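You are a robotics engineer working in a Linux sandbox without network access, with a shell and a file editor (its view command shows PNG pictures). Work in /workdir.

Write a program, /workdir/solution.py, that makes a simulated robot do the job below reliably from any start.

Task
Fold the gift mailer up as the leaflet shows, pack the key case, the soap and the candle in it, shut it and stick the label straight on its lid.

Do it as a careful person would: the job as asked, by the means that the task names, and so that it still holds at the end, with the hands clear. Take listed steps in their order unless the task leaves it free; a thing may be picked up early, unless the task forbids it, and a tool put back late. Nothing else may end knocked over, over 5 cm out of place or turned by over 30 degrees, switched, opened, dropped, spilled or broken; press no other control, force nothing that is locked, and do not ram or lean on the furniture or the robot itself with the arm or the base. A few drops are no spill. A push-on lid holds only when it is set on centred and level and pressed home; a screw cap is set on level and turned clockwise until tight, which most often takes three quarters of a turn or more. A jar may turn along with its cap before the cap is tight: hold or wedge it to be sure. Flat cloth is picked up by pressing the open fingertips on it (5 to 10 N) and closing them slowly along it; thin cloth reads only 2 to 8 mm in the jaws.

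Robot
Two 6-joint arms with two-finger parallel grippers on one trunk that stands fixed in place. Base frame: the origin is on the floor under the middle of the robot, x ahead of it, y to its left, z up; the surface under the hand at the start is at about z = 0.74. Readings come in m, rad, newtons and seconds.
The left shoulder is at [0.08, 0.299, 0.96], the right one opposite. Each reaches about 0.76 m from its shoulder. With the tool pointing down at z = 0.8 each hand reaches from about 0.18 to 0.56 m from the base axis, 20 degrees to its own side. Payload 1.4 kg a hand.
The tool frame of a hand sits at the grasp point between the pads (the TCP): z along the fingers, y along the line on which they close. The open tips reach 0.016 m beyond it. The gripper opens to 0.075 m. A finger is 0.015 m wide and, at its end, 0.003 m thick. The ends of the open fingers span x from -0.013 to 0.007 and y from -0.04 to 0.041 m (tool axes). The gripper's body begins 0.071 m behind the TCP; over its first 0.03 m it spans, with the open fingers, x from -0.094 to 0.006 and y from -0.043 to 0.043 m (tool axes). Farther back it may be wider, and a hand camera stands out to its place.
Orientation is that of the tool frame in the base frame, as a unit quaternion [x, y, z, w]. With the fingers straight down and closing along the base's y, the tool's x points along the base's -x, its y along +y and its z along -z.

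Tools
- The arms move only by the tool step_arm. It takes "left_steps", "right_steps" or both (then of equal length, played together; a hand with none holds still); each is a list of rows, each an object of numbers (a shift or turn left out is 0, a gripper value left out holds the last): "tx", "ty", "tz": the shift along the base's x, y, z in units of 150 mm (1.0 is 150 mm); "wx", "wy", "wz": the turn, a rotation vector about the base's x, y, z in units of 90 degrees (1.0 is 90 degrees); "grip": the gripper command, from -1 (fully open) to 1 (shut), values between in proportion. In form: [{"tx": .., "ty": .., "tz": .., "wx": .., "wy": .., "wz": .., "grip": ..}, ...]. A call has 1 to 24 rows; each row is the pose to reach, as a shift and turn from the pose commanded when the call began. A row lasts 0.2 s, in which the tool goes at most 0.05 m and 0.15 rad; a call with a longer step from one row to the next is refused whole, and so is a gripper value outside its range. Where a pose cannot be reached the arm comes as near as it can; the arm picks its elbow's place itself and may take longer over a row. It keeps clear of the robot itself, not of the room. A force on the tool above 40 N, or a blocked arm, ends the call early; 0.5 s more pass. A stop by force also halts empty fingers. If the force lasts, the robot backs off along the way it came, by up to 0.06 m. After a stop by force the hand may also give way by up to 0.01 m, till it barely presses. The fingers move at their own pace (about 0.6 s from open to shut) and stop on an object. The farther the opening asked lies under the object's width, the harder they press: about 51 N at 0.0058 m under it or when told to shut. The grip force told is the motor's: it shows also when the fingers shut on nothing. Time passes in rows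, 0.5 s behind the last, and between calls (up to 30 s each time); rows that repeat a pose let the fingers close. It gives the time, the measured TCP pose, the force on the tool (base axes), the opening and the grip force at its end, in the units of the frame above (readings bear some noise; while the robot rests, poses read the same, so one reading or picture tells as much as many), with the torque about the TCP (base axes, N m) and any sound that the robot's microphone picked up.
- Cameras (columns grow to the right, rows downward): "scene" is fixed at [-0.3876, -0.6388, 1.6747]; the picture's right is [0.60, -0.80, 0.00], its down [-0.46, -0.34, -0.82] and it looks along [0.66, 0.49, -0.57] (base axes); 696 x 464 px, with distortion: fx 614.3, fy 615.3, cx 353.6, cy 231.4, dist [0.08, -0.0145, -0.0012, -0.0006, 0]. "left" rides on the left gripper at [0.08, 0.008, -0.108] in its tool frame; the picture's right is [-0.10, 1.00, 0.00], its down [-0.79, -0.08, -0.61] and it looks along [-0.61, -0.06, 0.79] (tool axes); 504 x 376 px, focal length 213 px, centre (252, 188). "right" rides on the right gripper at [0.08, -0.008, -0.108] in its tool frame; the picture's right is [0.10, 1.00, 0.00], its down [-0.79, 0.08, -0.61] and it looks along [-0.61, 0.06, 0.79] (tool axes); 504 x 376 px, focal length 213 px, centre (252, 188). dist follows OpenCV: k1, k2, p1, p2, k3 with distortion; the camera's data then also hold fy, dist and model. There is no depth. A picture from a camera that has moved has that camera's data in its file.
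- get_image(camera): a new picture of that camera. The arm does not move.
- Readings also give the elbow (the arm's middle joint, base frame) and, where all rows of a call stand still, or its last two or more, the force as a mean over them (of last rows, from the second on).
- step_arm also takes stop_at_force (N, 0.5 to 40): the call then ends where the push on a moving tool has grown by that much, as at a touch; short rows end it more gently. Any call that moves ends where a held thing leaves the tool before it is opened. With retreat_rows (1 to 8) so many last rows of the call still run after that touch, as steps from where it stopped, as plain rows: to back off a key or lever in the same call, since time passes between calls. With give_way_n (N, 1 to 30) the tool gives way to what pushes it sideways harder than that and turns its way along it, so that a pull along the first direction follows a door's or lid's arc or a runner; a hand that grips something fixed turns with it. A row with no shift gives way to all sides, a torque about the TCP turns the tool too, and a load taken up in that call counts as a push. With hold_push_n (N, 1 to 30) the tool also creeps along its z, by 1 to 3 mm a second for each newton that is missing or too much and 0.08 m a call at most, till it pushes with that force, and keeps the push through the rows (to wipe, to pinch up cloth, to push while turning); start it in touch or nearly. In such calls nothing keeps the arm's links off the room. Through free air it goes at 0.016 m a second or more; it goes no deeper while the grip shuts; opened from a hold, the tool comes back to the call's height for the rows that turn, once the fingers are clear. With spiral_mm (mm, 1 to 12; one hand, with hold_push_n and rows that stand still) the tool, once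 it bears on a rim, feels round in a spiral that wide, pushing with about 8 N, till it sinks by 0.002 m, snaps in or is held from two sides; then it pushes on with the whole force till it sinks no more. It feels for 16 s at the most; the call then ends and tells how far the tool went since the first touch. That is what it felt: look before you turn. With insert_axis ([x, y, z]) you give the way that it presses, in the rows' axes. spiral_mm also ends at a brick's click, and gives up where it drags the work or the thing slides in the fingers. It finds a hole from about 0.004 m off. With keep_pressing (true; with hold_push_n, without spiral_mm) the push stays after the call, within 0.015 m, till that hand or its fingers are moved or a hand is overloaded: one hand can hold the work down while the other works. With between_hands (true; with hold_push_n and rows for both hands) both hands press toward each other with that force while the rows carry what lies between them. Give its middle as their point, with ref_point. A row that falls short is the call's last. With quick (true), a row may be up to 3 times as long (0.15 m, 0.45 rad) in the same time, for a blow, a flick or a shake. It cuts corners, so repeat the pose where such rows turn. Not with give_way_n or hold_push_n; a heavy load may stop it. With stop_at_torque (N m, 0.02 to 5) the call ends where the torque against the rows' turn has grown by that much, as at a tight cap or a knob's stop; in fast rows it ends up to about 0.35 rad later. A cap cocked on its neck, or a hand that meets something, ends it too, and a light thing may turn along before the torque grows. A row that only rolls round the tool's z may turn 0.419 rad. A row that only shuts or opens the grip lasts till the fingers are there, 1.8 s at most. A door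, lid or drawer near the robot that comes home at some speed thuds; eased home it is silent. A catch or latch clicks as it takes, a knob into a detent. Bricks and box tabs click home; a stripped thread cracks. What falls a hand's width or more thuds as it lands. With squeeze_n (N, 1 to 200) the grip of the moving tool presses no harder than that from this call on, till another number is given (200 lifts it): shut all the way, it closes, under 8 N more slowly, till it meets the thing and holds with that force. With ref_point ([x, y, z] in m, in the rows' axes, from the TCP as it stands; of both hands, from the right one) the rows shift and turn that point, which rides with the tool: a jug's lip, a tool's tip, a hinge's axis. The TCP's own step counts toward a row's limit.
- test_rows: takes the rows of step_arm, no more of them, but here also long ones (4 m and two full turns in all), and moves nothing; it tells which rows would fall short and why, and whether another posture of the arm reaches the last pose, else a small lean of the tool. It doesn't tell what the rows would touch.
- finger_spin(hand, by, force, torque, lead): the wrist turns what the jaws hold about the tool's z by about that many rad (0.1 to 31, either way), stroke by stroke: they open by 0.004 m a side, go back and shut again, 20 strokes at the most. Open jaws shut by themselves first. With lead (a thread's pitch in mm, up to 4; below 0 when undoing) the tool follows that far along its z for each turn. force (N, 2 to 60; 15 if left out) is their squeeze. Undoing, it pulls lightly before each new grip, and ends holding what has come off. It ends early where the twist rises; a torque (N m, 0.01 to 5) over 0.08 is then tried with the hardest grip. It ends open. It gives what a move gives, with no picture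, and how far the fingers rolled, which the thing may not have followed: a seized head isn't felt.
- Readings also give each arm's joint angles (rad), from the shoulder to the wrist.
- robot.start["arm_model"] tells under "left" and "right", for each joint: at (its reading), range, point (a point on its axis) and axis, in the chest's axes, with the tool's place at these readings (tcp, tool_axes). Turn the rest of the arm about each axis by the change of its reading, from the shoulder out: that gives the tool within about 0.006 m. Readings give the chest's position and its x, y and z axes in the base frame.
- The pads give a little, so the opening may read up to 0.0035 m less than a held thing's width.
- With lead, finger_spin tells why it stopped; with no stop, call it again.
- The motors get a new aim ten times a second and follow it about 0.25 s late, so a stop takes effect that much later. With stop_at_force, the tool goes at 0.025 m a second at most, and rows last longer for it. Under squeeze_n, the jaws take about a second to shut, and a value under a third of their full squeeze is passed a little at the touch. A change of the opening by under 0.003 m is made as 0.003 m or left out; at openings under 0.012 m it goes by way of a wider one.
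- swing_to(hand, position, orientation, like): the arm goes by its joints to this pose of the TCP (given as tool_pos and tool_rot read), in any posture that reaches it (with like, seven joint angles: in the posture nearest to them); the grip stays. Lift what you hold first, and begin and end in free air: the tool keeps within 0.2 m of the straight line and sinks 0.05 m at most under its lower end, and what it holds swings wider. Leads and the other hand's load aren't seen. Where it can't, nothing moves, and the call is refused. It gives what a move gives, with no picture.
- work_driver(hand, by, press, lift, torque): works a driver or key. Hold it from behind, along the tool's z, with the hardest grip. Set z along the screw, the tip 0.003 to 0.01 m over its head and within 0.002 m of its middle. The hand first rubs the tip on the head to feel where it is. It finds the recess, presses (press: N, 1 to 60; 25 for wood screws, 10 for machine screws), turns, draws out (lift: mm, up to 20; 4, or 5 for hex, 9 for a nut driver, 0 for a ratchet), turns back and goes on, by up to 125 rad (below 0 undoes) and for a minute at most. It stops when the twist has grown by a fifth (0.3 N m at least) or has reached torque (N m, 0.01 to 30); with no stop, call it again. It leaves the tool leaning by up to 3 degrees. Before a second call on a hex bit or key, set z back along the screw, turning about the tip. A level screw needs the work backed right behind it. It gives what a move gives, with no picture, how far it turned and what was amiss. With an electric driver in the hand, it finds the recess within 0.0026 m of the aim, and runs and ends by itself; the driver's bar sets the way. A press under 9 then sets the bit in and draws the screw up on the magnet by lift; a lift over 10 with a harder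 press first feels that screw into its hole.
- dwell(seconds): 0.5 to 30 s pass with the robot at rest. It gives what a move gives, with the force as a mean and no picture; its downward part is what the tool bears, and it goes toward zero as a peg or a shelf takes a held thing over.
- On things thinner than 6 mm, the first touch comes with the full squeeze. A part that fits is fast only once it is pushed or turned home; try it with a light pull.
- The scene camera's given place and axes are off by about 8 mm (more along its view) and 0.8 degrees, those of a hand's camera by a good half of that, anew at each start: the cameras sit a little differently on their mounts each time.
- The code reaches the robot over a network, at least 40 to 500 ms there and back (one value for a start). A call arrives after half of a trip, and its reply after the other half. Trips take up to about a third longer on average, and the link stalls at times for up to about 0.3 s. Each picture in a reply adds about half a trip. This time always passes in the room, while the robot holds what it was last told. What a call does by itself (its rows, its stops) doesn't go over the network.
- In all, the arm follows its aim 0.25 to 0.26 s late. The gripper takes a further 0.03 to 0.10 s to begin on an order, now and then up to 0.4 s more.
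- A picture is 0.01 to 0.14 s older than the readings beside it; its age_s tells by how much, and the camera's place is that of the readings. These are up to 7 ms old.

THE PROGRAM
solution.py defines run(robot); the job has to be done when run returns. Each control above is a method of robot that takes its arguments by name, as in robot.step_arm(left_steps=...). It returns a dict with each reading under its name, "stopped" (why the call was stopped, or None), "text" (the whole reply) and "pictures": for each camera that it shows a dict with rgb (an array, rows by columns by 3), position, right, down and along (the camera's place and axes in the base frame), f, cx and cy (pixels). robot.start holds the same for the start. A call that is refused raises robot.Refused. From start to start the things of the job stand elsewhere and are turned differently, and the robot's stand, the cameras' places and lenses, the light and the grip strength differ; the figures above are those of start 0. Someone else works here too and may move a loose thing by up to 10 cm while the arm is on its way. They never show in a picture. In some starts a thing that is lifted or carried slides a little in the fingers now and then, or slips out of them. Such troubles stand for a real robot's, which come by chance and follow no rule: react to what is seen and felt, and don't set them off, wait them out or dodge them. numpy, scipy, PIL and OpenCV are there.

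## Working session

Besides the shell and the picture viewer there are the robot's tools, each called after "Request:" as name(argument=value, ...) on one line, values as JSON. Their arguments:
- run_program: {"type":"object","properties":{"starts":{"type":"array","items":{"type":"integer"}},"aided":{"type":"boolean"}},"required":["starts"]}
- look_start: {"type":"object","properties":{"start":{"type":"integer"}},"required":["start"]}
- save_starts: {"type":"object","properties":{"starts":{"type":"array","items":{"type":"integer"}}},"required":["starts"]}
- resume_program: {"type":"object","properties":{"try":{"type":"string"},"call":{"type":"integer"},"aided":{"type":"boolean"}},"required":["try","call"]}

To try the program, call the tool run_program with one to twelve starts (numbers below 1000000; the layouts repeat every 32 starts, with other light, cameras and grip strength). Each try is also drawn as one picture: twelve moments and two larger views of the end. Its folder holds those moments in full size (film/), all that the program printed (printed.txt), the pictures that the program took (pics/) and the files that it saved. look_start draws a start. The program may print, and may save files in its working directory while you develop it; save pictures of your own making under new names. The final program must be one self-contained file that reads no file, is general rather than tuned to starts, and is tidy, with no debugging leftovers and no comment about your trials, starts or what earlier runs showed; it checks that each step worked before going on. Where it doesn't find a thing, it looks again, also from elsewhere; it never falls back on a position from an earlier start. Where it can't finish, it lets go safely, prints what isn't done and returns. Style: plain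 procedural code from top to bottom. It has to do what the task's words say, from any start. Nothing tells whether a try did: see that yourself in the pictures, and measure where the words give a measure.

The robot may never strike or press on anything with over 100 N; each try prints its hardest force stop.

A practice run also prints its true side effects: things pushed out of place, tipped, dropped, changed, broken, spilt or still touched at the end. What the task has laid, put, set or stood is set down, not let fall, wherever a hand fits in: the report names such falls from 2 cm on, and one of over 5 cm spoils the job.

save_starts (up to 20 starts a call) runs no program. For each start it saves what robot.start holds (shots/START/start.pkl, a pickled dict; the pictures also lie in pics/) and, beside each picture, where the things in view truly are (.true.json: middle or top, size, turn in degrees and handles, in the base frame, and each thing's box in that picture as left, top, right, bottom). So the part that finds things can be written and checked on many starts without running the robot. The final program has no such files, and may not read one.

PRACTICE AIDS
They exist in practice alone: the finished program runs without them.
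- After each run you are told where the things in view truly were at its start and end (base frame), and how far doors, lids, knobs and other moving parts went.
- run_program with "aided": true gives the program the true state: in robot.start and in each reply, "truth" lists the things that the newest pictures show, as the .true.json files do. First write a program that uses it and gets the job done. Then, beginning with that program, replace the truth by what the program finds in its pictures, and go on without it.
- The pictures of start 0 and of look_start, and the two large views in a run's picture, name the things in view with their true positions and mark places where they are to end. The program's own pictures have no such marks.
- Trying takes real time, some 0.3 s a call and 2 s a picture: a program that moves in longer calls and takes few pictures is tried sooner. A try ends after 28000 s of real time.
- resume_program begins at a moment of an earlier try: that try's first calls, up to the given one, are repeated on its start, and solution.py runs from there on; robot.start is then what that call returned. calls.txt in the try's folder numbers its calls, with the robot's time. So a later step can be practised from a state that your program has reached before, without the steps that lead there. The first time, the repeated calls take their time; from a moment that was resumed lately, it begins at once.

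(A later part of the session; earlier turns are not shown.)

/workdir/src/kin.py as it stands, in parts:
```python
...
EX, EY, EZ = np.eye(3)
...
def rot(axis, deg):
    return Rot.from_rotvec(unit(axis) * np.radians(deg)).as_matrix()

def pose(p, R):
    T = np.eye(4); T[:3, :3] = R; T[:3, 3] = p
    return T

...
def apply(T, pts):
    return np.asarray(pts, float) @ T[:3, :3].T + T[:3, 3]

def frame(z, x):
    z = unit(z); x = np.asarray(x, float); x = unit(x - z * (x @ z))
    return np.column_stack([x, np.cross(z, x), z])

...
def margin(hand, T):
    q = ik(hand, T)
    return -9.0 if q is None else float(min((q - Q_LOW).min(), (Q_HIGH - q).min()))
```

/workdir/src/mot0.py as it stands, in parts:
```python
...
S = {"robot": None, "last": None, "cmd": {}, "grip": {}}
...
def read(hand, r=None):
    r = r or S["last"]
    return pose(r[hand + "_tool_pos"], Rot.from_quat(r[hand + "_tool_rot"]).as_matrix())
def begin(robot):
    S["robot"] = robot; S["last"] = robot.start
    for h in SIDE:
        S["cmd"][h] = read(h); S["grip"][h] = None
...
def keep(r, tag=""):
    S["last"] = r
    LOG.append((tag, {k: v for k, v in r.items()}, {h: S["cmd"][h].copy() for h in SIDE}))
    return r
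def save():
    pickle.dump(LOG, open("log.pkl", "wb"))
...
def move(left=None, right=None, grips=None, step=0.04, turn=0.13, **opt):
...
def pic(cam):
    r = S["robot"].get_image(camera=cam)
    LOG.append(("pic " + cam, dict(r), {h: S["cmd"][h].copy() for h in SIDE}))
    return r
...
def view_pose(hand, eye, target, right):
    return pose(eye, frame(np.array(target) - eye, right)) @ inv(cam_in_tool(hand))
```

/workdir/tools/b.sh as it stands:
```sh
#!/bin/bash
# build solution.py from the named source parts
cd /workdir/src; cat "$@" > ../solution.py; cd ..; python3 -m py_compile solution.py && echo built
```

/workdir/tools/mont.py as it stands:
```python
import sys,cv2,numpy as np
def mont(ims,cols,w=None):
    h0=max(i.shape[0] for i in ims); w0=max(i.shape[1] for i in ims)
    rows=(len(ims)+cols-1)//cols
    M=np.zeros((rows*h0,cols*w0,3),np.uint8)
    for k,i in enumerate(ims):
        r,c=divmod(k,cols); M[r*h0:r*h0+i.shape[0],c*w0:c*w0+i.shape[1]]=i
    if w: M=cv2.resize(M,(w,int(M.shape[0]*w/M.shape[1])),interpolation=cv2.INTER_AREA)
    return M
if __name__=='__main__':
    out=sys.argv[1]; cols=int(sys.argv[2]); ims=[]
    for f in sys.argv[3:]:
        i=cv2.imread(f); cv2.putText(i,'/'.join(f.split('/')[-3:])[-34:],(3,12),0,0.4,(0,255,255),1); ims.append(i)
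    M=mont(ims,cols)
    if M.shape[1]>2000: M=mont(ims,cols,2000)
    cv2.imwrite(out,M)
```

Request:
run_program(starts=[5], aided=true)

```text
start 5: the program ran to its end; ended at 23 s after 22 calls; force stops 0; side effects: none; picture: runs/004_start5/film.png
truly, at the start (base frame, m): gift mailer middle [0.414, -0.116, 0.741], turned -89.0 degrees; key case middle [0.344, 0.245, 0.748], turned 83.0 degrees; gift mailer inside top [0.418, -0.116, 0.743], turned -89.0 degrees; soap middle [0.564, 0.192, 0.748], turned -46.0 degrees; candle middle [0.441, 0.399, 0.749], turned 160.0 degrees; label middle [0.502, -0.415, 0.815], turned -96.0 degrees; gift mailer front wall middle [0.328, -0.117, 0.741], turned to 0.0 degrees (shut 90.0, open 0.0); gift mailer left front ear middle [0.328, -0.009, 0.741], turned to -0.0 degrees (shut 90.0, open 0.0); gift mailer right front ear middle [0.331, -0.225, 0.741], turned to -0.0 degrees (shut 90.0, open 0.0); gift mailer left outer wall middle [0.412, 0.007, 0.741], turned to -0.0 degrees (shut 90.0, open 0.0); gift mailer right outer wall middle [0.415, -0.239, 0.741], turned to -0.0 degrees (shut 90.0, open 0.0); gift mailer back wall middle [0.5, -0.115, 0.741], turned to -0.0 degrees (shut 90.0, open 0.0); gift mailer left wall top middle [0.412, 0.045, 0.741], turned to -0.0 degrees (shut 90.0, open 0.0); gift mailer right wall top middle [0.416, -0.277, 0.741], turned to -0.0 degrees (shut 90.0, open 0.0); gift mailer left back ear middle [0.497, -0.007, 0.741], turned to 0.0 degrees (shut 90.0, open 0.0); gift mailer right back ear middle [0.5, -0.222, 0.741], turned to 0.0 degrees (shut 90.0, open 0.0)
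truly, at the end (base frame, m): gift mailer middle [0.414, -0.116, 0.741], turned -89.0 degrees; key case middle [0.344, 0.245, 0.748], turned 83.0 degrees; gift mailer inside top [0.418, -0.116, 0.743], turned -89.0 degrees; soap middle [0.564, 0.192, 0.748], turned -46.0 degrees; candle middle [0.441, 0.399, 0.749], turned 160.0 degrees; label middle [0.502, -0.415, 0.815], turned -96.0 degrees; label feeder middle [0.54, -0.419, 0.777], turned -96.0 degrees; gift mailer right lid wing middle [0.585, -0.216, 0.741], turned to 0.0 degrees (shut 90.0, open 0.0); gift mailer right inner wall middle [0.416, -0.314, 0.741], turned to -0.0 degrees (shut 90.0, open 0.0); gift mailer right back ear middle [0.5, -0.222, 0.741], turned to 0.0 degrees (shut 90.0, open 0.0); gift mailer right wall top middle [0.416, -0.277, 0.741], turned to -0.0 degrees (shut 90.0, open 0.0); gift mailer right outer wall middle [0.415, -0.239, 0.741], turned to -0.0 degrees (shut 90.0, open 0.0); gift mailer lid middle [0.584, -0.114, 0.741], turned to -0.0 degrees (shut 90.0, open 0.0); gift mailer tuck flap middle [0.665, -0.113, 0.741], turned to -0.0 degrees (shut 90.0, open 0.0); gift mailer back wall middle [0.5, -0.115, 0.741], turned to -0.0 degrees (shut 90.0, open 0.0); gift mailer right front ear middle [0.331, -0.225, 0.741], turned to -0.0 degrees (shut 90.0, open 0.0)
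truly, parts that move: gift mailer front wall turns from 90 (shut) to 0 (open) degrees: 0 at the start, 0 to 0 on the way, 0 at the end; gift mailer left front ear turns from 90 (shut) to 0 (open) degrees: -0 at the start, -0 to -0 on the way, -0 at the end; gift mailer right front ear turns from 90 (shut) to 0 (open) degrees: -0 at the start, -0 to -0 on the way, -0 at the end; gift mailer left outer wall turns from 90 (shut) to 0 (open) degrees: -0 at the start, -0 to -0 on the way, -0 at the end; gift mailer right outer wall turns from 90 (shut) to 0 (open) degrees: -0 at the start, -0 to -0 on the way, -0 at the end; gift mailer back wall turns from 90 (shut) to 0 (open) degrees: -0 at the start, -0 to -0 on the way, -0 at the end; gift mailer left wall top turns from 90 (shut) to 0 (open) degrees: -0 at the start, -0 to -0 on the way, -0 at the end; gift mailer right wall top turns from 90 (shut) to 0 (open) degrees: -0 at the start, -0 to -0 on the way, -0 at the end
.335, -0.241, 0.741]], 'moves': 'turns', 'axis': [-1.0, -0.01, 0.0], 'pivot': [0.328, -0.202, 0.741], 'now': -0.0, 'shut_open': [90.0, 0.0]}, {'name': 'gift mailer right inner wall', 'centre': [0.416, -0.314, 0.741], 'handles': [[0.417, -0.34, 0.741]], 'moves': 'turns', 'axis': [-1.0, -0.01, 0.0], 'pivot': [0.416, -0.28, 0.741], 'now': -0.0, 'shut_open': [90.0, 0.0]}, {'name': 'gift mailer right wall top', 'centre': [0.416, -0.277, 0.741], 'moves': 'turns', 'axis': [-1.0, -0.01, 0.0], 'pivot': [0.416, -0.273, 0.741], 'now': -0.0, 'shut_open': [90.0, 0.0]}, {'name': 'gift mailer right outer wall', 'centre': [0.415, -0.239, 0.741], 'moves': 'turns', 'axis': [-1.0, -0.01, 0.0], 'pivot': [0.415, -0.204, 0.741], 'now': -0.0, 'shut_open': [90.0, 0.0]}, {'name': 'gift mailer front wall', 'centre': [0.328, -0.117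, 0.741], 'moves': 'turns', 'axis': [-0.01, 1.0, 0.0], 'pivot': [0.362, -0.116, 0.741], 'now': 0.0, 'shut_open': [90.0, 0.0]}, {'name': 'label feeder', 'centre': [0.54, -0.419, 0.777], 'size': [0.12, 0.118, 0.075], 'yaw': -96.0, 'tilt': 0, 'foot_top_z': [0.74, 0.815]}, {'name': 'gift mailer right back ear', 'centre': [0.5, -0.222, 0.741], 'handles': [[0.496, -0.239, 0.741]], 'moves': 'turns', 'axis': [-1.0, -0.01, 0.0], 'pivot': [0.502, -0.2, 0.741], 'now': 0.0, 'shut_open': [90.0, 0.0]}, {'name': 'gift mailer back wall', 'centre': [0.5, -0.115, 0.741], 'moves': 'turns', 'axis': [0.01, -1.0, 0.0], 'pivot': [0.465, -0.115, 0.741], 'now': -0.0, 'shut_open': [90.0, 0.0]}, {'name': 'gift mailer left front ear', 'centre': [0.328, -0.009, 0.741], 'handles': [[0.332, 0.008, 0.741]], 'moves': 'turns', 'axis': [1.0, 0.01, 0.0], 'pivot': [0.326, -0.032, 0.741], 'now': -0.0, 'shut_open': [90.0, 0.0]}, {'name': 'gift mailer right lid wing', 'centre': [0.585, -0.216, 0.741], 'handles': [[0.594, -0.243, 0.741]], 'moves': 'turns', 'axis': [-1.0, -0.01, 0.0], 'pivot': [0.584, -0.191, 0.741], 'now': 0.0, 'shut_open': [90.0, 0.0]}]
(0.38, -0.11, 0.9) [ 0.378  -0.1093  0.902 ]
(0.34, -0.25, 0.8) [ 0.3405 -0.2506  0.8006]
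(0.45, -0.2, 0.8) [ 0.4488 -0.2     0.799 ]
(0.46, -0.42, 0.86) [ 0.4599 -0.4198  0.8594]
(0.55, -0.16, 0.95) [ 0.5498 -0.1586  0.9498]
OUT OF REACH right -9.0
(0.62, -0.16, 0.95) [ 0.6105 -0.1596  0.9504]
OUT OF REACH right -9.0
(0.66, -0.26, 0.96) [ 0.6473 -0.2591  0.9517]
OUT OF REACH right -9.0
(0.66, -0.08, 0.96) [ 0.6458 -0.2476  0.953 ]
OUT OF REACH right -9.0
(0.61, -0.08, 0.86) [ 0.5973 -0.2507  0.8583]
(0.61, -0.26, 0.86) [ 0.5975 -0.4288  0.8551]
```

```bash
cd /workdir; ls runs/004_start5 runs/004_start5/pics | head -60; head -c 3500 runs/004_start5/printed.txt; cat runs/004_start5/calls.txt | cut -c1-200 | head -8; python3 tools/mont.py tmp/m.png 4 runs/004_start5/pics/*right.png
```

```text
runs/004_start5:
calls.txt
film
film.png
log.pkl
pics
printed.txt
solution.py

runs/004_start5/pics:
000_left.json
000_left.png
000_right.json
000_right.png
000_scene.json
000_scene.png
002_scene.json
002_scene.png
004_right.json
004_right.png
006_right.json
006_right.png
009_right.json
009_right.png
011_right.json
011_right.png
014_right.json
014_right.png
016_right.json
016_right.png
018_right.json
018_right.png
020_right.json
020_right.png
023_right.json
023_right.png
025_right.json
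025_right.png
dict_keys(['stopped', 'text', 'time', 'left_tool_pos', 'left_tool_rot', 'left_wrist_force', 'left_moment', 'left_opening', 'left_grip_force', 'left_joint angles', 'left_elbow', 'right_tool_pos', 'right_tool_rot', 'right_wrist_force', 'right_moment', 'right_opening', 'right_grip_force', 'right_joint angles', 'right_elbow', "left joints allow a turn about the tool's z of", "right joints allow a turn about the tool's z of", 'chest position', 'chest axes', 'truth', 'pictures'])
time: 2.0
left_tool_pos: [0.2526, 0.4519, 0.9998]
left_tool_rot: [0.001, 1.0, 0.002, -0.003]
left_wrist_force: [0.3, 0.7, 1.0]
left_moment: [0.03, -0.01, 0.0]
left_opening: 0.075
left_grip_force: 0.1
left_joint angles: [-0.567, 0.037, 0.0, 1.709, 1.398, 1.576, -0.569]
left_elbow: [0.085, 0.316, 1.2242]
right_tool_pos: [0.2525, -0.3503, 0.9993]
right_tool_rot: [0.001, 1.0, -0.002, 0.002]
right_wrist_force: [-0.8, 0.2, -0.7]
right_moment: [-0.02, -0.01, -0.08]
right_opening: 0.075
right_grip_force: 0.0
right_joint angles: [-0.208, -0.117, 0.0, 1.859, 1.396, 1.574, -0.206]
right_elbow: [0.0492, -0.298, 1.2219]
left joints allow a turn about the tool's z of: [1.396, -2.793]
right joints allow a turn about the tool's z of: [2.443, -1.92]
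chest position: [0.0, -0.0001, 0.96]
chest axes: [[1.0, 0.0, 0.0], [0.0, 1.0, 0.0], [0.0, 0.0, 1.0]]
[]
dict_keys(['stopped', 'text', 'taken', 'truth', 'pictures']) taken
[{'name': 'gift mailer', 'centre': [0.414, -0.116, 0.741], 'size': [0.176, 0.103, 0.003], 'yaw': -89.0, 'tilt': 0, 'foot_top_z': [0.74, 0.743]}, {'name': 'key case', 'centre': [0.344, 0.245, 0.748], 'size': [0.085, 0.048, 0.017], 'yaw': 83.0, 'tilt': 0, 'foot_top_z': [0.74, 0.757]}, {'name': 'gift mailer inside', 'top': [0.418, -0.116, 0.743], 'size': [0.132, 0.076], 'yaw': -89.0}, {'name': 'soap', 'centre': [0.564, 0.192, 0.748], 'size': [0.075, 0.046, 0.017], 'yaw': -46.0, 'tilt': 0, 'foot_top_z': [0.74, 0.757]}, {'name': 'candle', 'centre': [0.441, 0.399, 0.749], 'size': [0.054, 0.054, 0.018], 'yaw': 160.0, 'tilt': 0, 'foot_top_z': [0.74, 0.758]}, {'name': 'label', 'centre': [0.502, -0.415, 0.815], 'size': [0.06, 0.09, 0.0], 'yaw': -96.0, 'tilt': 0, 'foot_top_z': [0.814, 0.816]}, {'name': 'gift mailer right front ear', 'centre': [0.331, -0.225, 0.741], 'handles': [[0.335, -0.241, 0.741]], 'moves': 'turns', 'axis': [-1.0, -0.01, 0.0], 'pivot': [0.328, -0.202, 0.741], 'now': -0.0, 'shut_open': [90.0, 0.0]}, {'name': 'gift mailer right inner wall', 'centre': [0.416, -0.314, 0.741], 'handles': [[0.417, -0.34, 0.741]], 'moves': 'turns', 'axis': [-1.0, -0.01, 0.0], 'pivot': [0.416, -0.28, 0.741], 'now': -0.0, 'shut_open': [90.0, 0.0]}, {'name': 'gift mailer right wall top', 'centre': [0.416, -0.277, 0.741], 'moves': 'turns', 'axis': [-1.0, -0.01, 0.0], 'pivot': [0.416, -0.273, 0.741], 'now': -0.0, 'shut_open': [90.0, 0.0]}, {'name': 'gift mailer right outer wall', 'centre': [0.415, -0.239, 0.741], 'moves': 'turns', 'axis': [-1.0, -0.01, 0.0], 'pivot': [0.415, -0.204, 0.741], 'now': -0.0, 'shut_open': [90.0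, 0.0]}, {'name': 'gift mailer front wall', 'centre': [0.328, -0.117, 0.741], 'moves': 'turns', 'axis': [-0.01, 1.0, 0.0], 'pivot': [0.362, -0.116, 0.741], 'now': 0.0, 'shut_open': [90.0, 0.0]}, {'name': 'label feeder', 'centre': [0.54, -0.419, 0.777], 'size': [0.12, 0.118, 0.075], 'yaw': -96.0, 'tilt': 0, 'foot_top_z': [0.74, 0.815]}, {'name': 'gift mailer right back ear', 'centre': [0.5, -0.222, 0.741], 'handles': [[0.496, -0.239, 0.741]], 'moves': 'turns', 'axis': [-1.01 2.0 s step_arm
2 2.3 s get_image
3 4.7 s step_arm
4 4.9 s get_image
5 6.8 s step_arm
6 7.0 s get_image
7 8.7 s step_arm
8 8.9 s get_image
```

View /workdir/tmp/m.png

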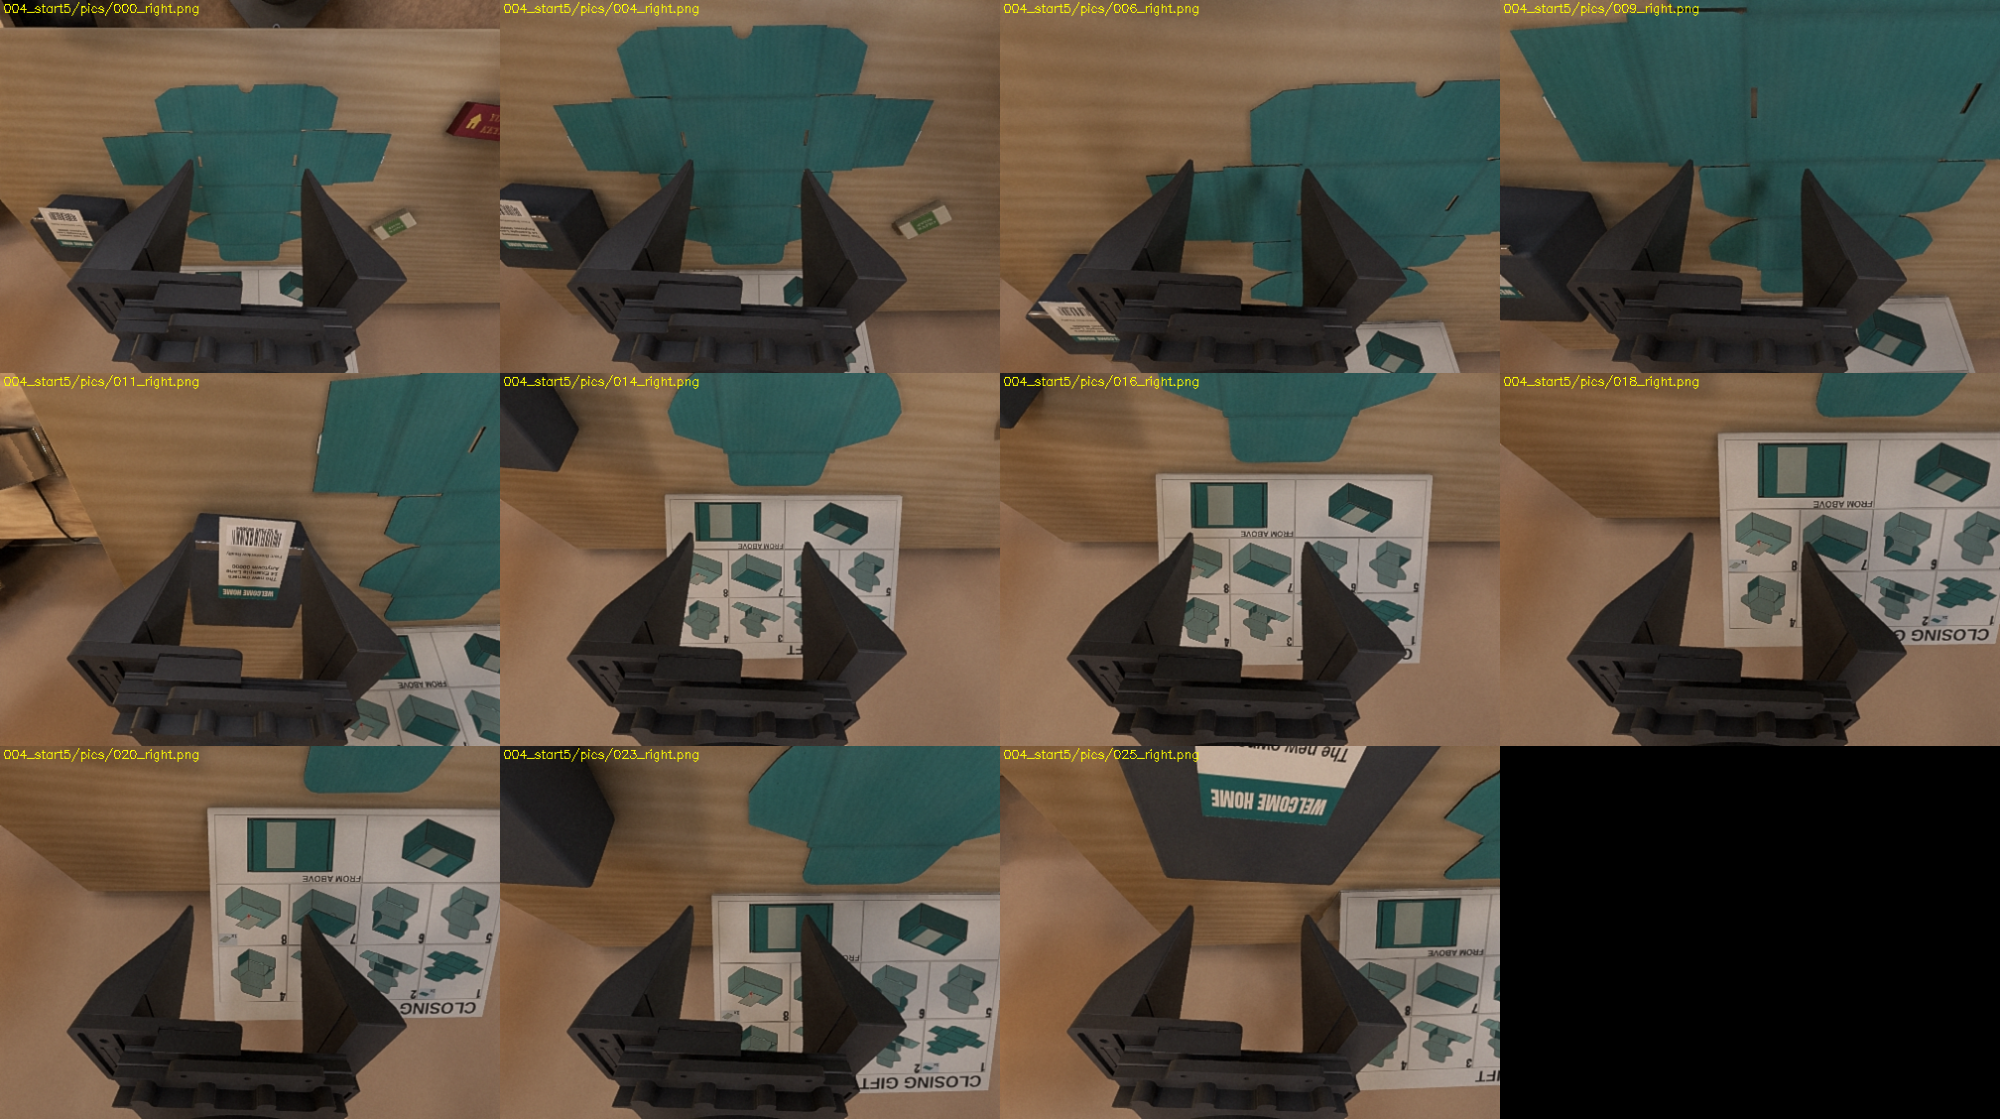

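```bash
cd /workdir; cat > src/p1.py <<'E'
def run(robot):
    np.set_printoptions(precision=4, suppress=True)
    begin(robot)
    D = frame(-EZ, -EX)
    r = move(left=pose([0.3, 0.3, 1.0], D), right=pose([0.25, -0.35, 1.0], D))
    for p,l in [((0.55,0.2,1.0),40),((0.70, 0.19, 1.02),65), ((0.70, 0.08, 1.02),65),((0.69, -0.02, 1.02),65),((0.66, -0.02, 0.94),55), ((0.66, 0.08, 0.94),55),((0.66, 0.19, 0.94),55),((0.62, 0.0, 0.87),40)]:
        a=np.degrees(np.arctan2(p[1]-0.3,p[0]-0.06))
        r = move(left=pose(p, rot(EZ,a*0.6)@rot(EY,-l)@D)); pic("left")
    move(left=pose([0.4, 0.2, 1.0], D))
    # each hand looks at the other
    move(right=pose([0.36,-0.02,0.9],D), grips={"right":1})
    for eye in [(0.3,0.22,0.93),(0.24,0.16,0.95)]:
        best=max([view_pose("left",np.array(eye),(0.38,-0.02,0.94),[np.cos(t),0,np.sin(t)]) for t in np.arange(0,6.28,0.2)],key=lambda T:margin("left",T))
        print(margin("left",best),best[:3,3])
    save()
E
tools/b.sh kin.py mot0.py p1.py
```

```text
built
```

Request:
run_program(starts=[8])

```text
start 8: the program ran to its end; ended at 20 s after 19 calls; force stops 0; side effects: none; picture: runs/005_start8/film.png
truly, at the start (base frame, m): gift mailer middle [0.481, 0.203, 0.741], turned 95.0 degrees; key case middle [0.345, 0.467, 0.748], turned -170.0 degrees; gift mailer inside top [0.477, 0.203, 0.743], turned 95.0 degrees; soap middle [0.332, 0.374, 0.748], turned 135.0 degrees; candle middle [0.479, 0.528, 0.749], turned -120.0 degrees; label middle [0.429, -0.271, 0.815], turned -112.0 degrees; gift mailer left lid wing middle [0.321, 0.086, 0.741], turned to 0.0 degrees (shut 90.0, open 0.0); gift mailer right lid wing middle [0.302, 0.289, 0.741], turned to 0.0 degrees (shut 90.0, open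 0.0); gift mailer left back ear middle [0.407, 0.088, 0.741], turned to 0.0 degrees (shut 90.0, open 0.0); gift mailer tuck flap middle [0.231, 0.18, 0.741], turned to -0.0 degrees (shut 90.0, open 0.0); gift mailer lid middle [0.311, 0.187, 0.741], turned to -0.0 degrees (shut 90.0, open 0.0); gift mailer right back ear middle [0.386, 0.303, 0.741], turned to 0.0 degrees (shut 90.0, open 0.0); gift mailer back wall middle [0.395, 0.195, 0.741], turned to -0.0 degrees (shut 90.0, open 0.0); gift mailer left wall top middle [0.496, 0.043, 0.741], turned to -0.0 degrees (shut 90.0, open 0.0); gift mailer left inner wall middle [0.499, 0.007, 0.741], turned to -0.0 degrees (shut 90.0, open 0.0); gift mailer right inner wall middle [0.462, 0.4, 0.741], turned to -0.0 degrees (shut 90.0, open 0.0)
truly, at the end (base frame, m): gift mailer middle [0.481, 0.203, 0.741], turned 95.0 degrees; gift mailer inside top [0.477, 0.203, 0.743], turned 95.0 degrees; candle middle [0.479, 0.528, 0.749], turned -120.0 degrees; label middle [0.429, -0.271, 0.815], turned -112.0 degrees; gift mailer left lid wing middle [0.321, 0.086, 0.741], turned to 0.0 degrees (shut 90.0, open 0.0); gift mailer left back ear middle [0.407, 0.088, 0.741], turned to 0.0 degrees (shut 90.0, open 0.0); gift mailer left inner wall middle [0.499, 0.007, 0.741], turned to -0.0 degrees (shut 90.0, open 0.0); gift mailer left wall top middle [0.496, 0.043, 0.741], turned to -0.0 degrees (shut 90.0, open 0.0); gift mailer left outer wall middle [0.492, 0.081, 0.741], turned to -0.0 degrees (shut 90.0, open 0.0); gift mailer back wall middle [0.395, 0.195, 0.741], turned to -0.0 degrees (shut 90.0, open 0.0); gift mailer right back ear middle [0.386, 0.303, 0.741], turned to 0.0 degrees (shut 90.0, open 0.0);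 gift mailer lid middle [0.311, 0.187, 0.741], turned to -0.0 degrees (shut 90.0, open 0.0); gift mailer right outer wall middle [0.469, 0.326, 0.741], turned to -0.0 degrees (shut 90.0, open 0.0); gift mailer right lid wing middle [0.302, 0.289, 0.741], turned to 0.0 degrees (shut 90.0, open 0.0); gift mailer tuck flap middle [0.231, 0.18, 0.741], turned to -0.0 degrees (shut 90.0, open 0.0); gift mailer right wall top middle [0.466, 0.364, 0.741], turned to -0.0 degrees (shut 90.0, open 0.0)
truly, parts that move: gift mailer left lid wing turns from 90 (shut) to 0 (open) degrees: 0 at the start, 0 to 0 on the way, 0 at the end; gift mailer right lid wing turns from 90 (shut) to 0 (open) degrees: 0 at the start, 0 to 0 on the way, 0 at the end; gift mailer left back ear turns from 90 (shut) to 0 (open) degrees: 0 at the start, 0 to 0 on the way, 0 at the end; gift mailer tuck flap turns from 90 (shut) to 0 (open) degrees: -0 at the start, -0 to -0 on the way, -0 at the end; gift mailer lid turns from 90 (shut) to 0 (open) degrees: -0 at the start, -0 to -0 on the way, -0 at the end; gift mailer right back ear turns from 90 (shut) to 0 (open) degrees: 0 at the start, 0 to 0 on the way, 0 at the end; gift mailer back wall turns from 90 (shut) to 0 (open) degrees: -0 at the start, -0 to -0 on the way, -0 at the end; gift mailer left wall top turns from 90 (shut) to 0 (open) degrees: -0 at the start, -0 to -0 on the way, -0 at the end
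OUT OF REACH left -9.0
OUT OF REACH left -9.0
0.7718492744890892 [0.3422 0.0922 0.9327]
0.748195775546189 [0.3213 0.053  0.9419]
```

```bash
cd /workdir; python3 - <<'E'
import cv2,glob,sys
sys.path.insert(0,'tools')
from mont import mont
f=sorted(glob.glob('runs/005_start8/pics/*left.png'))[1:]
ims=[cv2.resize(cv2.rotate(cv2.imread(x),cv2.ROTATE_180)[90:],None,fx=1.3,fy=1.3,interpolation=cv2.INTER_CUBIC) for x in f]
cv2.imwrite('tmp/m.png',mont(ims,3))
E
```

```text
(no output)
```

View /workdir/tmp/m.png

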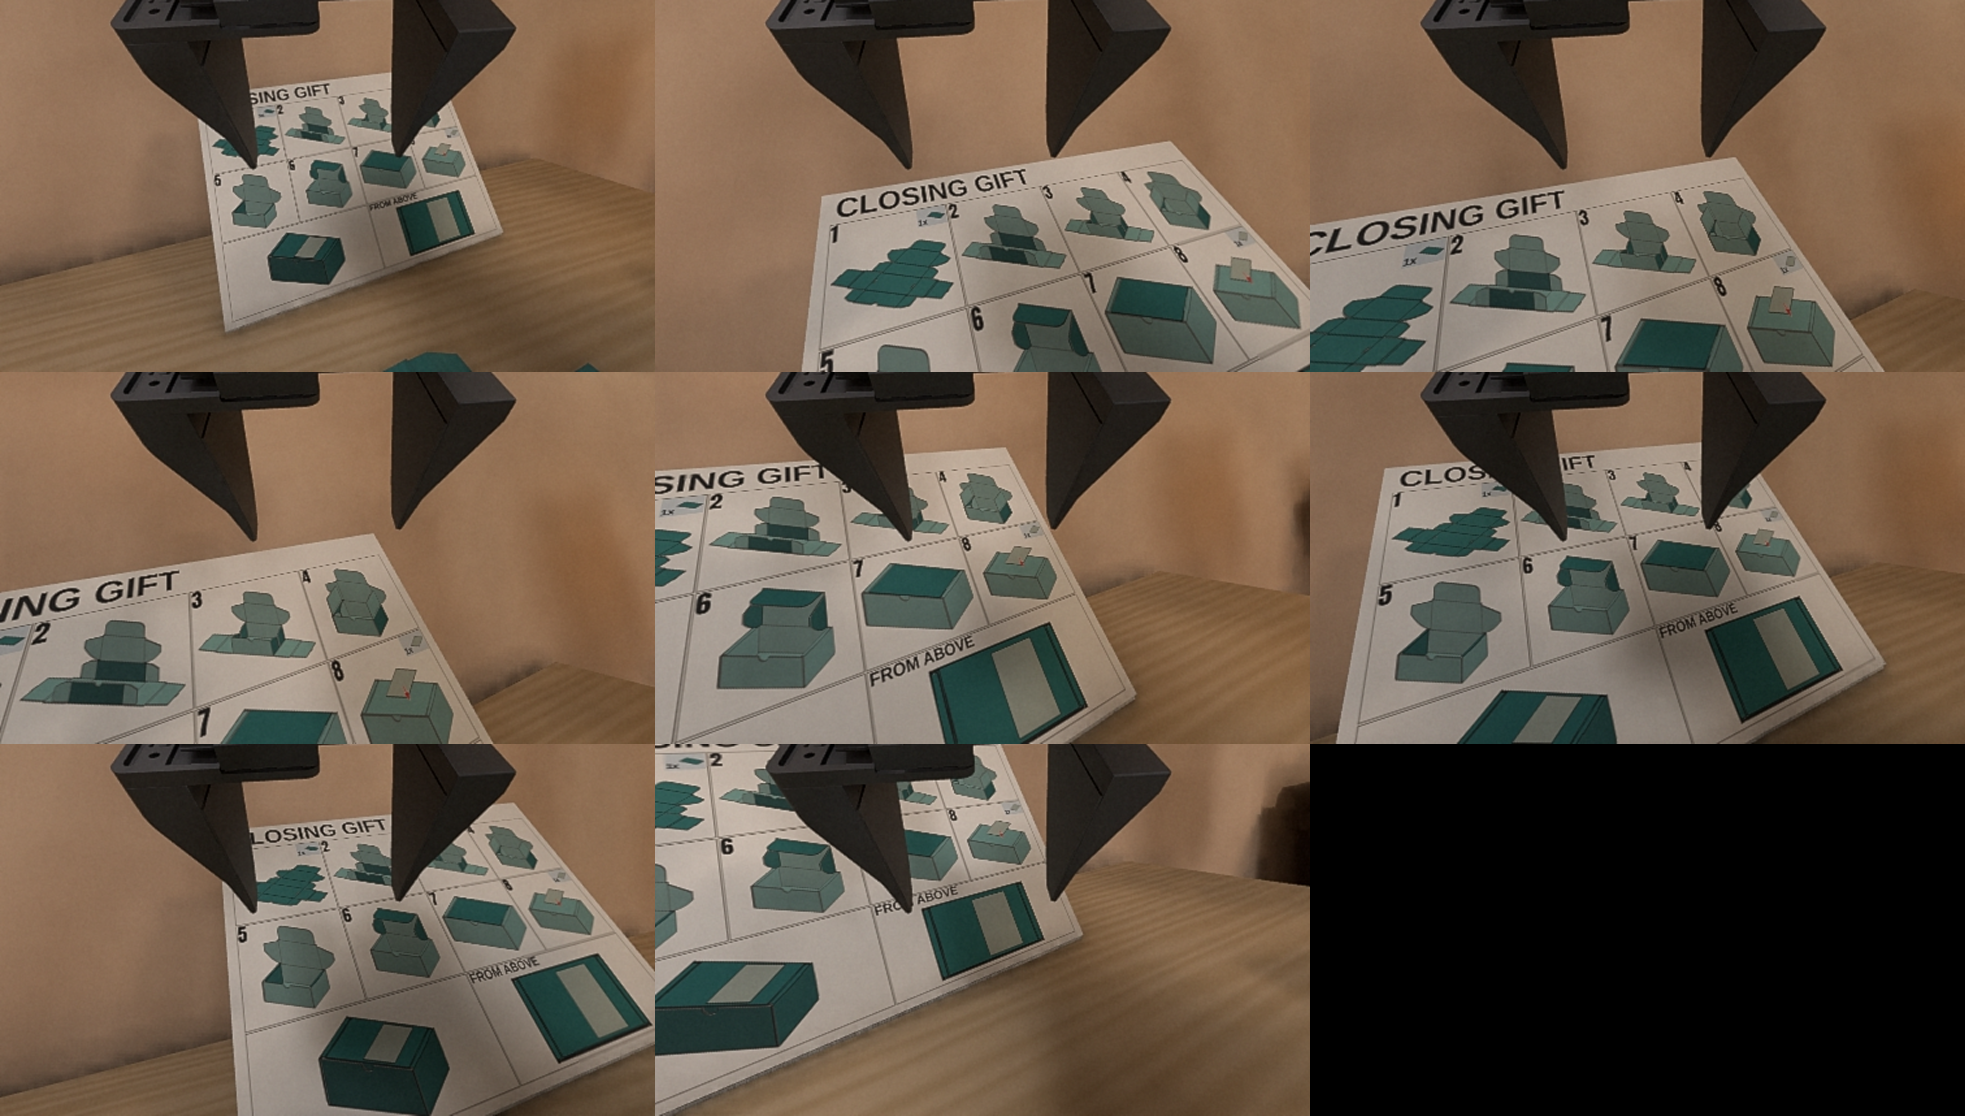

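```bash
cd /workdir; cat > src/p1.py <<'E'
def short(r, h):
    return f"t={r['time']:.1f} p={np.array(r[h+'_tool_pos'])} F={r[h+'_wrist_force']} M={r[h+'_moment']} o={r[h+'_opening']} stop={r['stopped']}"
def run(robot):
    np.set_printoptions(precision=4, suppress=True)
    begin(robot)
    D = frame(-EZ, -EX)
    move(left=pose([0.3, 0.3, 0.95], D), right=pose([0.3,-0.06,0.9],D), grips={"right":1,"left":-1})
    best=max([view_pose("left",np.array((0.31,0.2,0.99)),(0.32,-0.06,0.90),[np.cos(t),0,np.sin(t)]) for t in np.arange(0,6.28,0.2)],key=lambda T:margin("left",T))
    best=view_pose("left",np.array((0.31,0.17,0.96)),(0.31,-0.06,1.02),[1,0,0])
    print(margin("left",best),best[:3,3])
    move(left=best); pic("left")
    for a in [-35,-75,50,95,135]:
        R=rot(EZ,a)@D
        move(right=pose(np.array([0.32,-0.09,0.9])+0.02*R[:,0],R)); pic("left")
    pic("right")
    move(right=S["cmd"]["right"],grips={"right":-1}); pic("left")
    move(left=pose([0.3, 0.3, 0.95], D))
    move(right=pose([0.3,-0.36,0.8],D),grips={"right":1})
    for f in [3,6]:
        r=move(right=pose([0.3,-0.36,0.72],D),stop_at_force=f); print(r["text"][:60], short(r,"right"))
        r=keep(robot.dwell(seconds=0.5)); print(short(r,"right"))
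        S["cmd"]["right"]=read("right")
        r=move(right=pose(read("right")[:3,3]+[0,0,0.03],D));print(short(r,"right"))
    save()
E
tools/b.sh kin.py mot0.py p1.py
```

```text
built
```

Request:
run_program(starts=[5])

```text
start 5: the program ran to its end; ended at 39 s after 24 calls; force stops 0; side effects: none; picture: runs/006_start5/film.png
truly, at the start (base frame, m): gift mailer middle [0.414, -0.116, 0.741], turned -89.0 degrees; key case middle [0.344, 0.245, 0.748], turned 83.0 degrees; gift mailer inside top [0.418, -0.116, 0.743], turned -89.0 degrees; soap middle [0.564, 0.192, 0.748], turned -46.0 degrees; candle middle [0.441, 0.399, 0.749], turned 160.0 degrees; label middle [0.502, -0.415, 0.815], turned -96.0 degrees; gift mailer front wall middle [0.328, -0.117, 0.741], turned to 0.0 degrees (shut 90.0, open 0.0); gift mailer left front ear middle [0.328, -0.009, 0.741], turned to -0.0 degrees (shut 90.0, open 0.0); gift mailer right front ear middle [0.331, -0.225, 0.741], turned to -0.0 degrees (shut 90.0, open 0.0); gift mailer left outer wall middle [0.412, 0.007, 0.741], turned to -0.0 degrees (shut 90.0, open 0.0); gift mailer right outer wall middle [0.415, -0.239, 0.741], turned to -0.0 degrees (shut 90.0, open 0.0); gift mailer back wall middle [0.5, -0.115, 0.741], turned to -0.0 degrees (shut 90.0, open 0.0); gift mailer left wall top middle [0.412, 0.045, 0.741], turned to -0.0 degrees (shut 90.0, open 0.0); gift mailer right wall top middle [0.416, -0.277, 0.741], turned to -0.0 degrees (shut 90.0, open 0.0); gift mailer left back ear middle [0.497, -0.007, 0.741], turned to 0.0 degrees (shut 90.0, open 0.0); gift mailer right back ear middle [0.5, -0.222, 0.741], turned to 0.0 degrees (shut 90.0, open 0.0)
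truly, at the end (base frame, m): gift mailer middle [0.414, -0.116, 0.741], turned -89.0 degrees; gift mailer inside top [0.418, -0.116, 0.743], turned -89.0 degrees; soap middle [0.564, 0.192, 0.748], turned -46.0 degrees; candle middle [0.441, 0.399, 0.749], turned 160.0 degrees; label middle [0.502, -0.415, 0.815], turned -96.0 degrees; gift mailer right inner wall middle [0.416, -0.314, 0.741], turned to -0.0 degrees (shut 90.0, open 0.0); gift mailer right front ear middle [0.331, -0.225, 0.741], turned to -0.0 degrees (shut 90.0, open 0.0); gift mailer right wall top middle [0.416, -0.277, 0.741], turned to -0.0 degrees (shut 90.0, open 0.0); gift mailer right outer wall middle [0.415, -0.239, 0.741], turned to -0.0 degrees (shut 90.0, open 0.0); gift mailer front wall middle [0.328, -0.117, 0.741], turned to 0.0 degrees (shut 90.0, open 0.0); gift mailer right back ear middle [0.5, -0.222, 0.741], turned to 0.0 degrees (shut 90.0, open 0.0); label feeder middle [0.54, -0.419, 0.777], turned -96.0 degrees; gift mailer back wall middle [0.5, -0.115, 0.741], turned to -0.0 degrees (shut 90.0, open 0.0); gift mailer right lid wing middle [0.585, -0.216, 0.741], turned to 0.0 degrees (shut 90.0, open 0.0); gift mailer left front ear middle [0.328, -0.009, 0.741], turned to -0.0 degrees (shut 90.0, open 0.0); gift mailer left outer wall middle [0.412, 0.007, 0.741], turned to -0.0 degrees (shut 90.0, open 0.0)
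truly, parts that move: gift mailer front wall turns from 90 (shut) to 0 (open) degrees: 0 at the start, 0 to 0 on the way, 0 at the end; gift mailer left front ear turns from 90 (shut) to 0 (open) degrees: -0 at the start, -0 to -0 on the way, -0 at the end; gift mailer right front ear turns from 90 (shut) to 0 (open) degrees: -0 at the start, -0 to -0 on the way, -0 at the end; gift mailer left outer wall turns from 90 (shut) to 0 (open) degrees: -0 at the start, -0 to -0 on the way, -0 at the end; gift mailer right outer wall turns from 90 (shut) to 0 (open) degrees: -0 at the start, -0 to -0 on the way, -0 at the end; gift mailer back wall turns from 90 (shut) to 0 (open) degrees: -0 at the start, -0 to -0 on the way, -0 at the end; gift mailer left wall top turns from 90 (shut) to 0 (open) degrees: -0 at the start, -0 to -0 on the way, -0 at the end; gift mailer right wall top turns from 90 (shut) to 0 (open) degrees: -0 at the start, -0 to -0 on the way, -0 at the end
0.5656993314699854 [0.3099 0.0391 0.9914]
STOPPED stopped in row 3 (right hand): the force on the tool changed by as much as was asked; the commanded pose now lies on the row's line, as far along as the tool got
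time: 32.5
left_tool_pos: [0.3011, 0.3011, 0.9503]
left_tool t=32.5 p=[ 0.2994 -0.3591  0.7552] F=[1.7, 1.2, 0.8] M=[-0.02, 0.04, 0.01] o=0.0 stop=stopped in row 3 (right hand): the force on the tool changed by as much as was asked; the commanded pose now lies on the row's line, as far along as the tool got
t=33.8 p=[ 0.2995 -0.3591  0.7552] F=[0.8, -0.4, 1.2] M=[0.02, 0.01, 0.0] o=0.0 stop=None
t=34.7 p=[ 0.2983 -0.3578  0.7846] F=[1.4, 0.3, -2.3] M=[-0.01, -0.06, 0.03] o=0.0 stop=None
STOPPED stopped in row 2 (right hand): the force on the tool changed by as much as was asked; the commanded pose now lies on the row's line, as far along as the tool got
time: 37.0
left_tool_pos: [0.3011, 0.3011, 0.9503]
left_tool t=37.0 p=[ 0.2967 -0.3582  0.7553] F=[1.3, -1.0, 1.3] M=[0.01, 0.02, 0.03] o=0.0 stop=stopped in row 2 (right hand): the force on the tool changed by as much as was asked; the commanded pose now lies on the row's line, as far along as the tool got
t=38.2 p=[ 0.2967 -0.3582  0.7553] F=[1.8, -0.4, 1.1] M=[0.04, 0.0, -0.01] o=0.0 stop=None
t=39.1 p=[ 0.2975 -0.3578  0.7836] F=[1.7, -0.1, -2.2] M=[0.01, 0.01, 0.02] o=0.0 stop=None
```

```bash
cd /workdir; python3 tools/mont.py tmp/m.png 4 $(ls runs/006_start5/pics/*.png | tail -n +4)
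```

```text
(no output)
```

View /workdir/tmp/m.png

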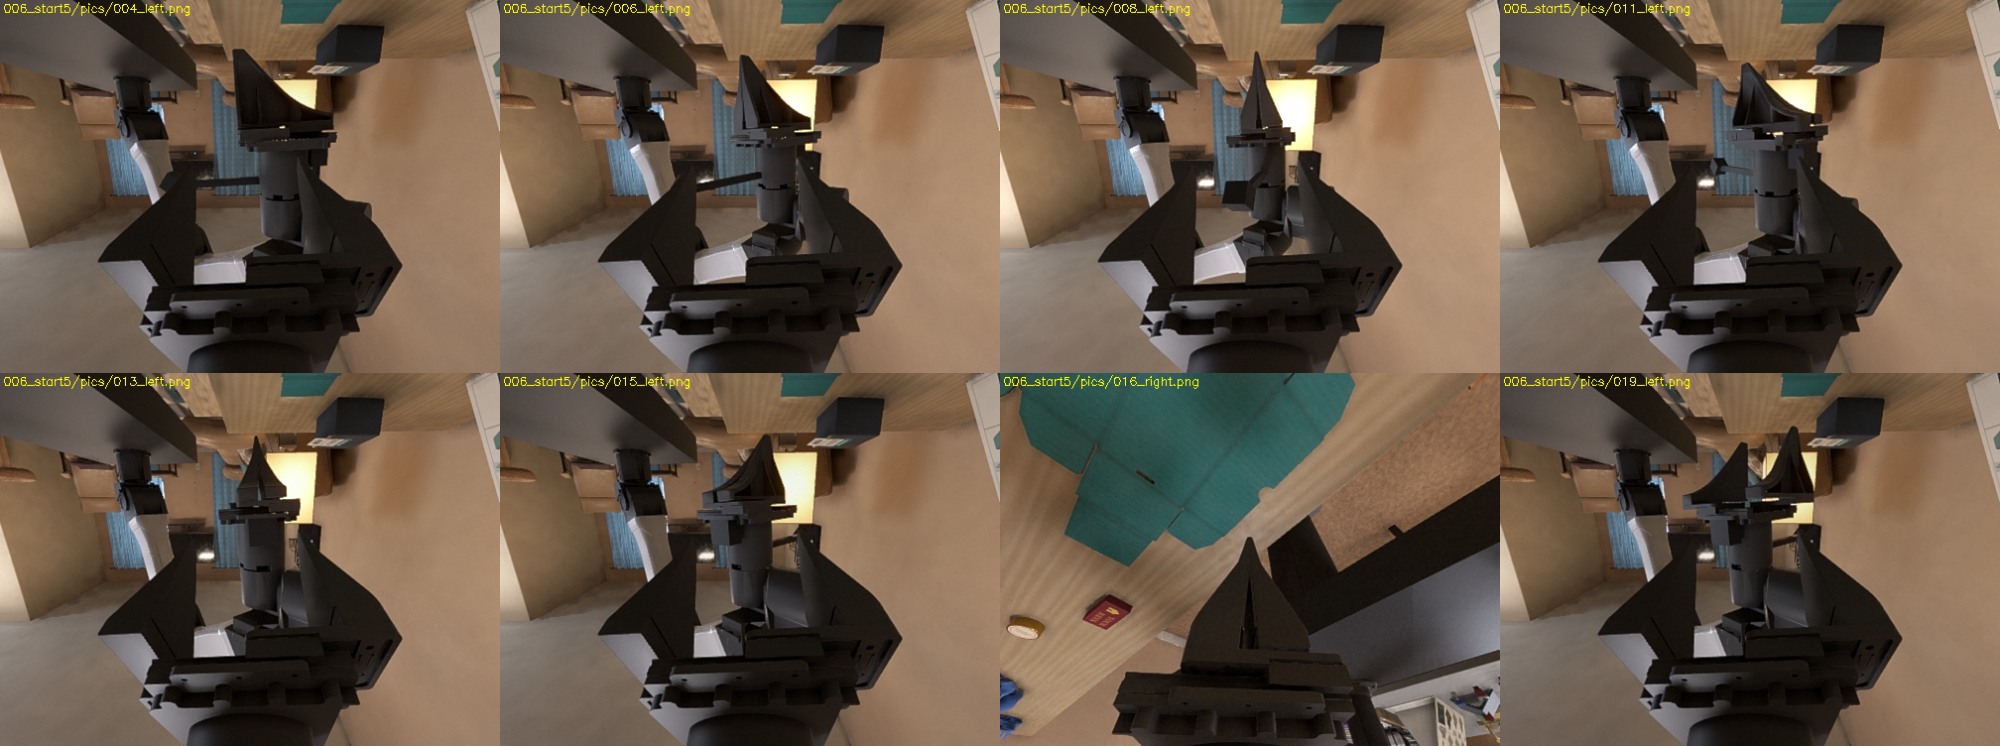

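```bash
cd /workdir; cat > /tmp/t.py <<'E'
import sys; sys.path.insert(0,'/workdir/src'); sys.path.insert(0,'/workdir/tools')
from kin import *
from mont import mont
import pickle
L=pickle.load(open('/workdir/runs/006_start5/log.pkl','rb'))
ims=[];last=None;k=0
for tag,r,cmd in L:
    if tag.startswith('pic'):
        if tag=='pic left':
            p=r['pictures']['left']
            T=pose(last['right_tool_pos'],Rot.from_quat(last['right_tool_rot']).as_matrix())
            if k in (0,2,4):
                ax=0 if k==0 else 1
                u,v=np.meshgrid(np.arange(-130,130,0.4),np.arange(-170,30,0.4)) if k==0 else np.meshgrid(np.arange(-80,80,0.4),np.arange(-170,30,0.4))
                P=np.zeros(u.shape+(3,));P[...,ax]=u/1000;P[...,2]=v/1000
                if k==2: P[...,0]=0.003
                if k==4: P[...,0]=np.clip(v*0.9-15,-90,0)/1000
                W=apply(T,P)-p['position']
                z=W@p['along'];mx=(W@p['right'])/z*p['f']+p['cx'];my=(W@p['down'])/z*p['f']+p['cy']
                im=cv2.remap(p['rgb'][...,::-1],mx.astype('f4'),my.astype('f4'),cv2.INTER_CUBIC)
                im=(255*(im/255.)**0.5).astype('u1')
                for g in range(-120,121,20):
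                    c=int((g-u[0,0])/0.4);cv2.line(im,(c,0),(c,500),(0,255,0) if g==0 else (0,120,120),1);cv2.putText(im,str(g),(c,10),0,0.35,(0,0,255))
                for g in range(-160,21,20):
                    c=int((g+170)/0.4);cv2.line(im,(0,c),(700,c),(0,255,0) if g==0 else (0,120,120),1);cv2.putText(im,str(g),(0,c),0,0.35,(0,0,255))
                ims.append(im)
            k+=1
    else: last=r
cv2.imwrite('/workdir/tmp/m.png',np.hstack(ims))
E
python3 /tmp/t.py
```

```text
(no output)
```

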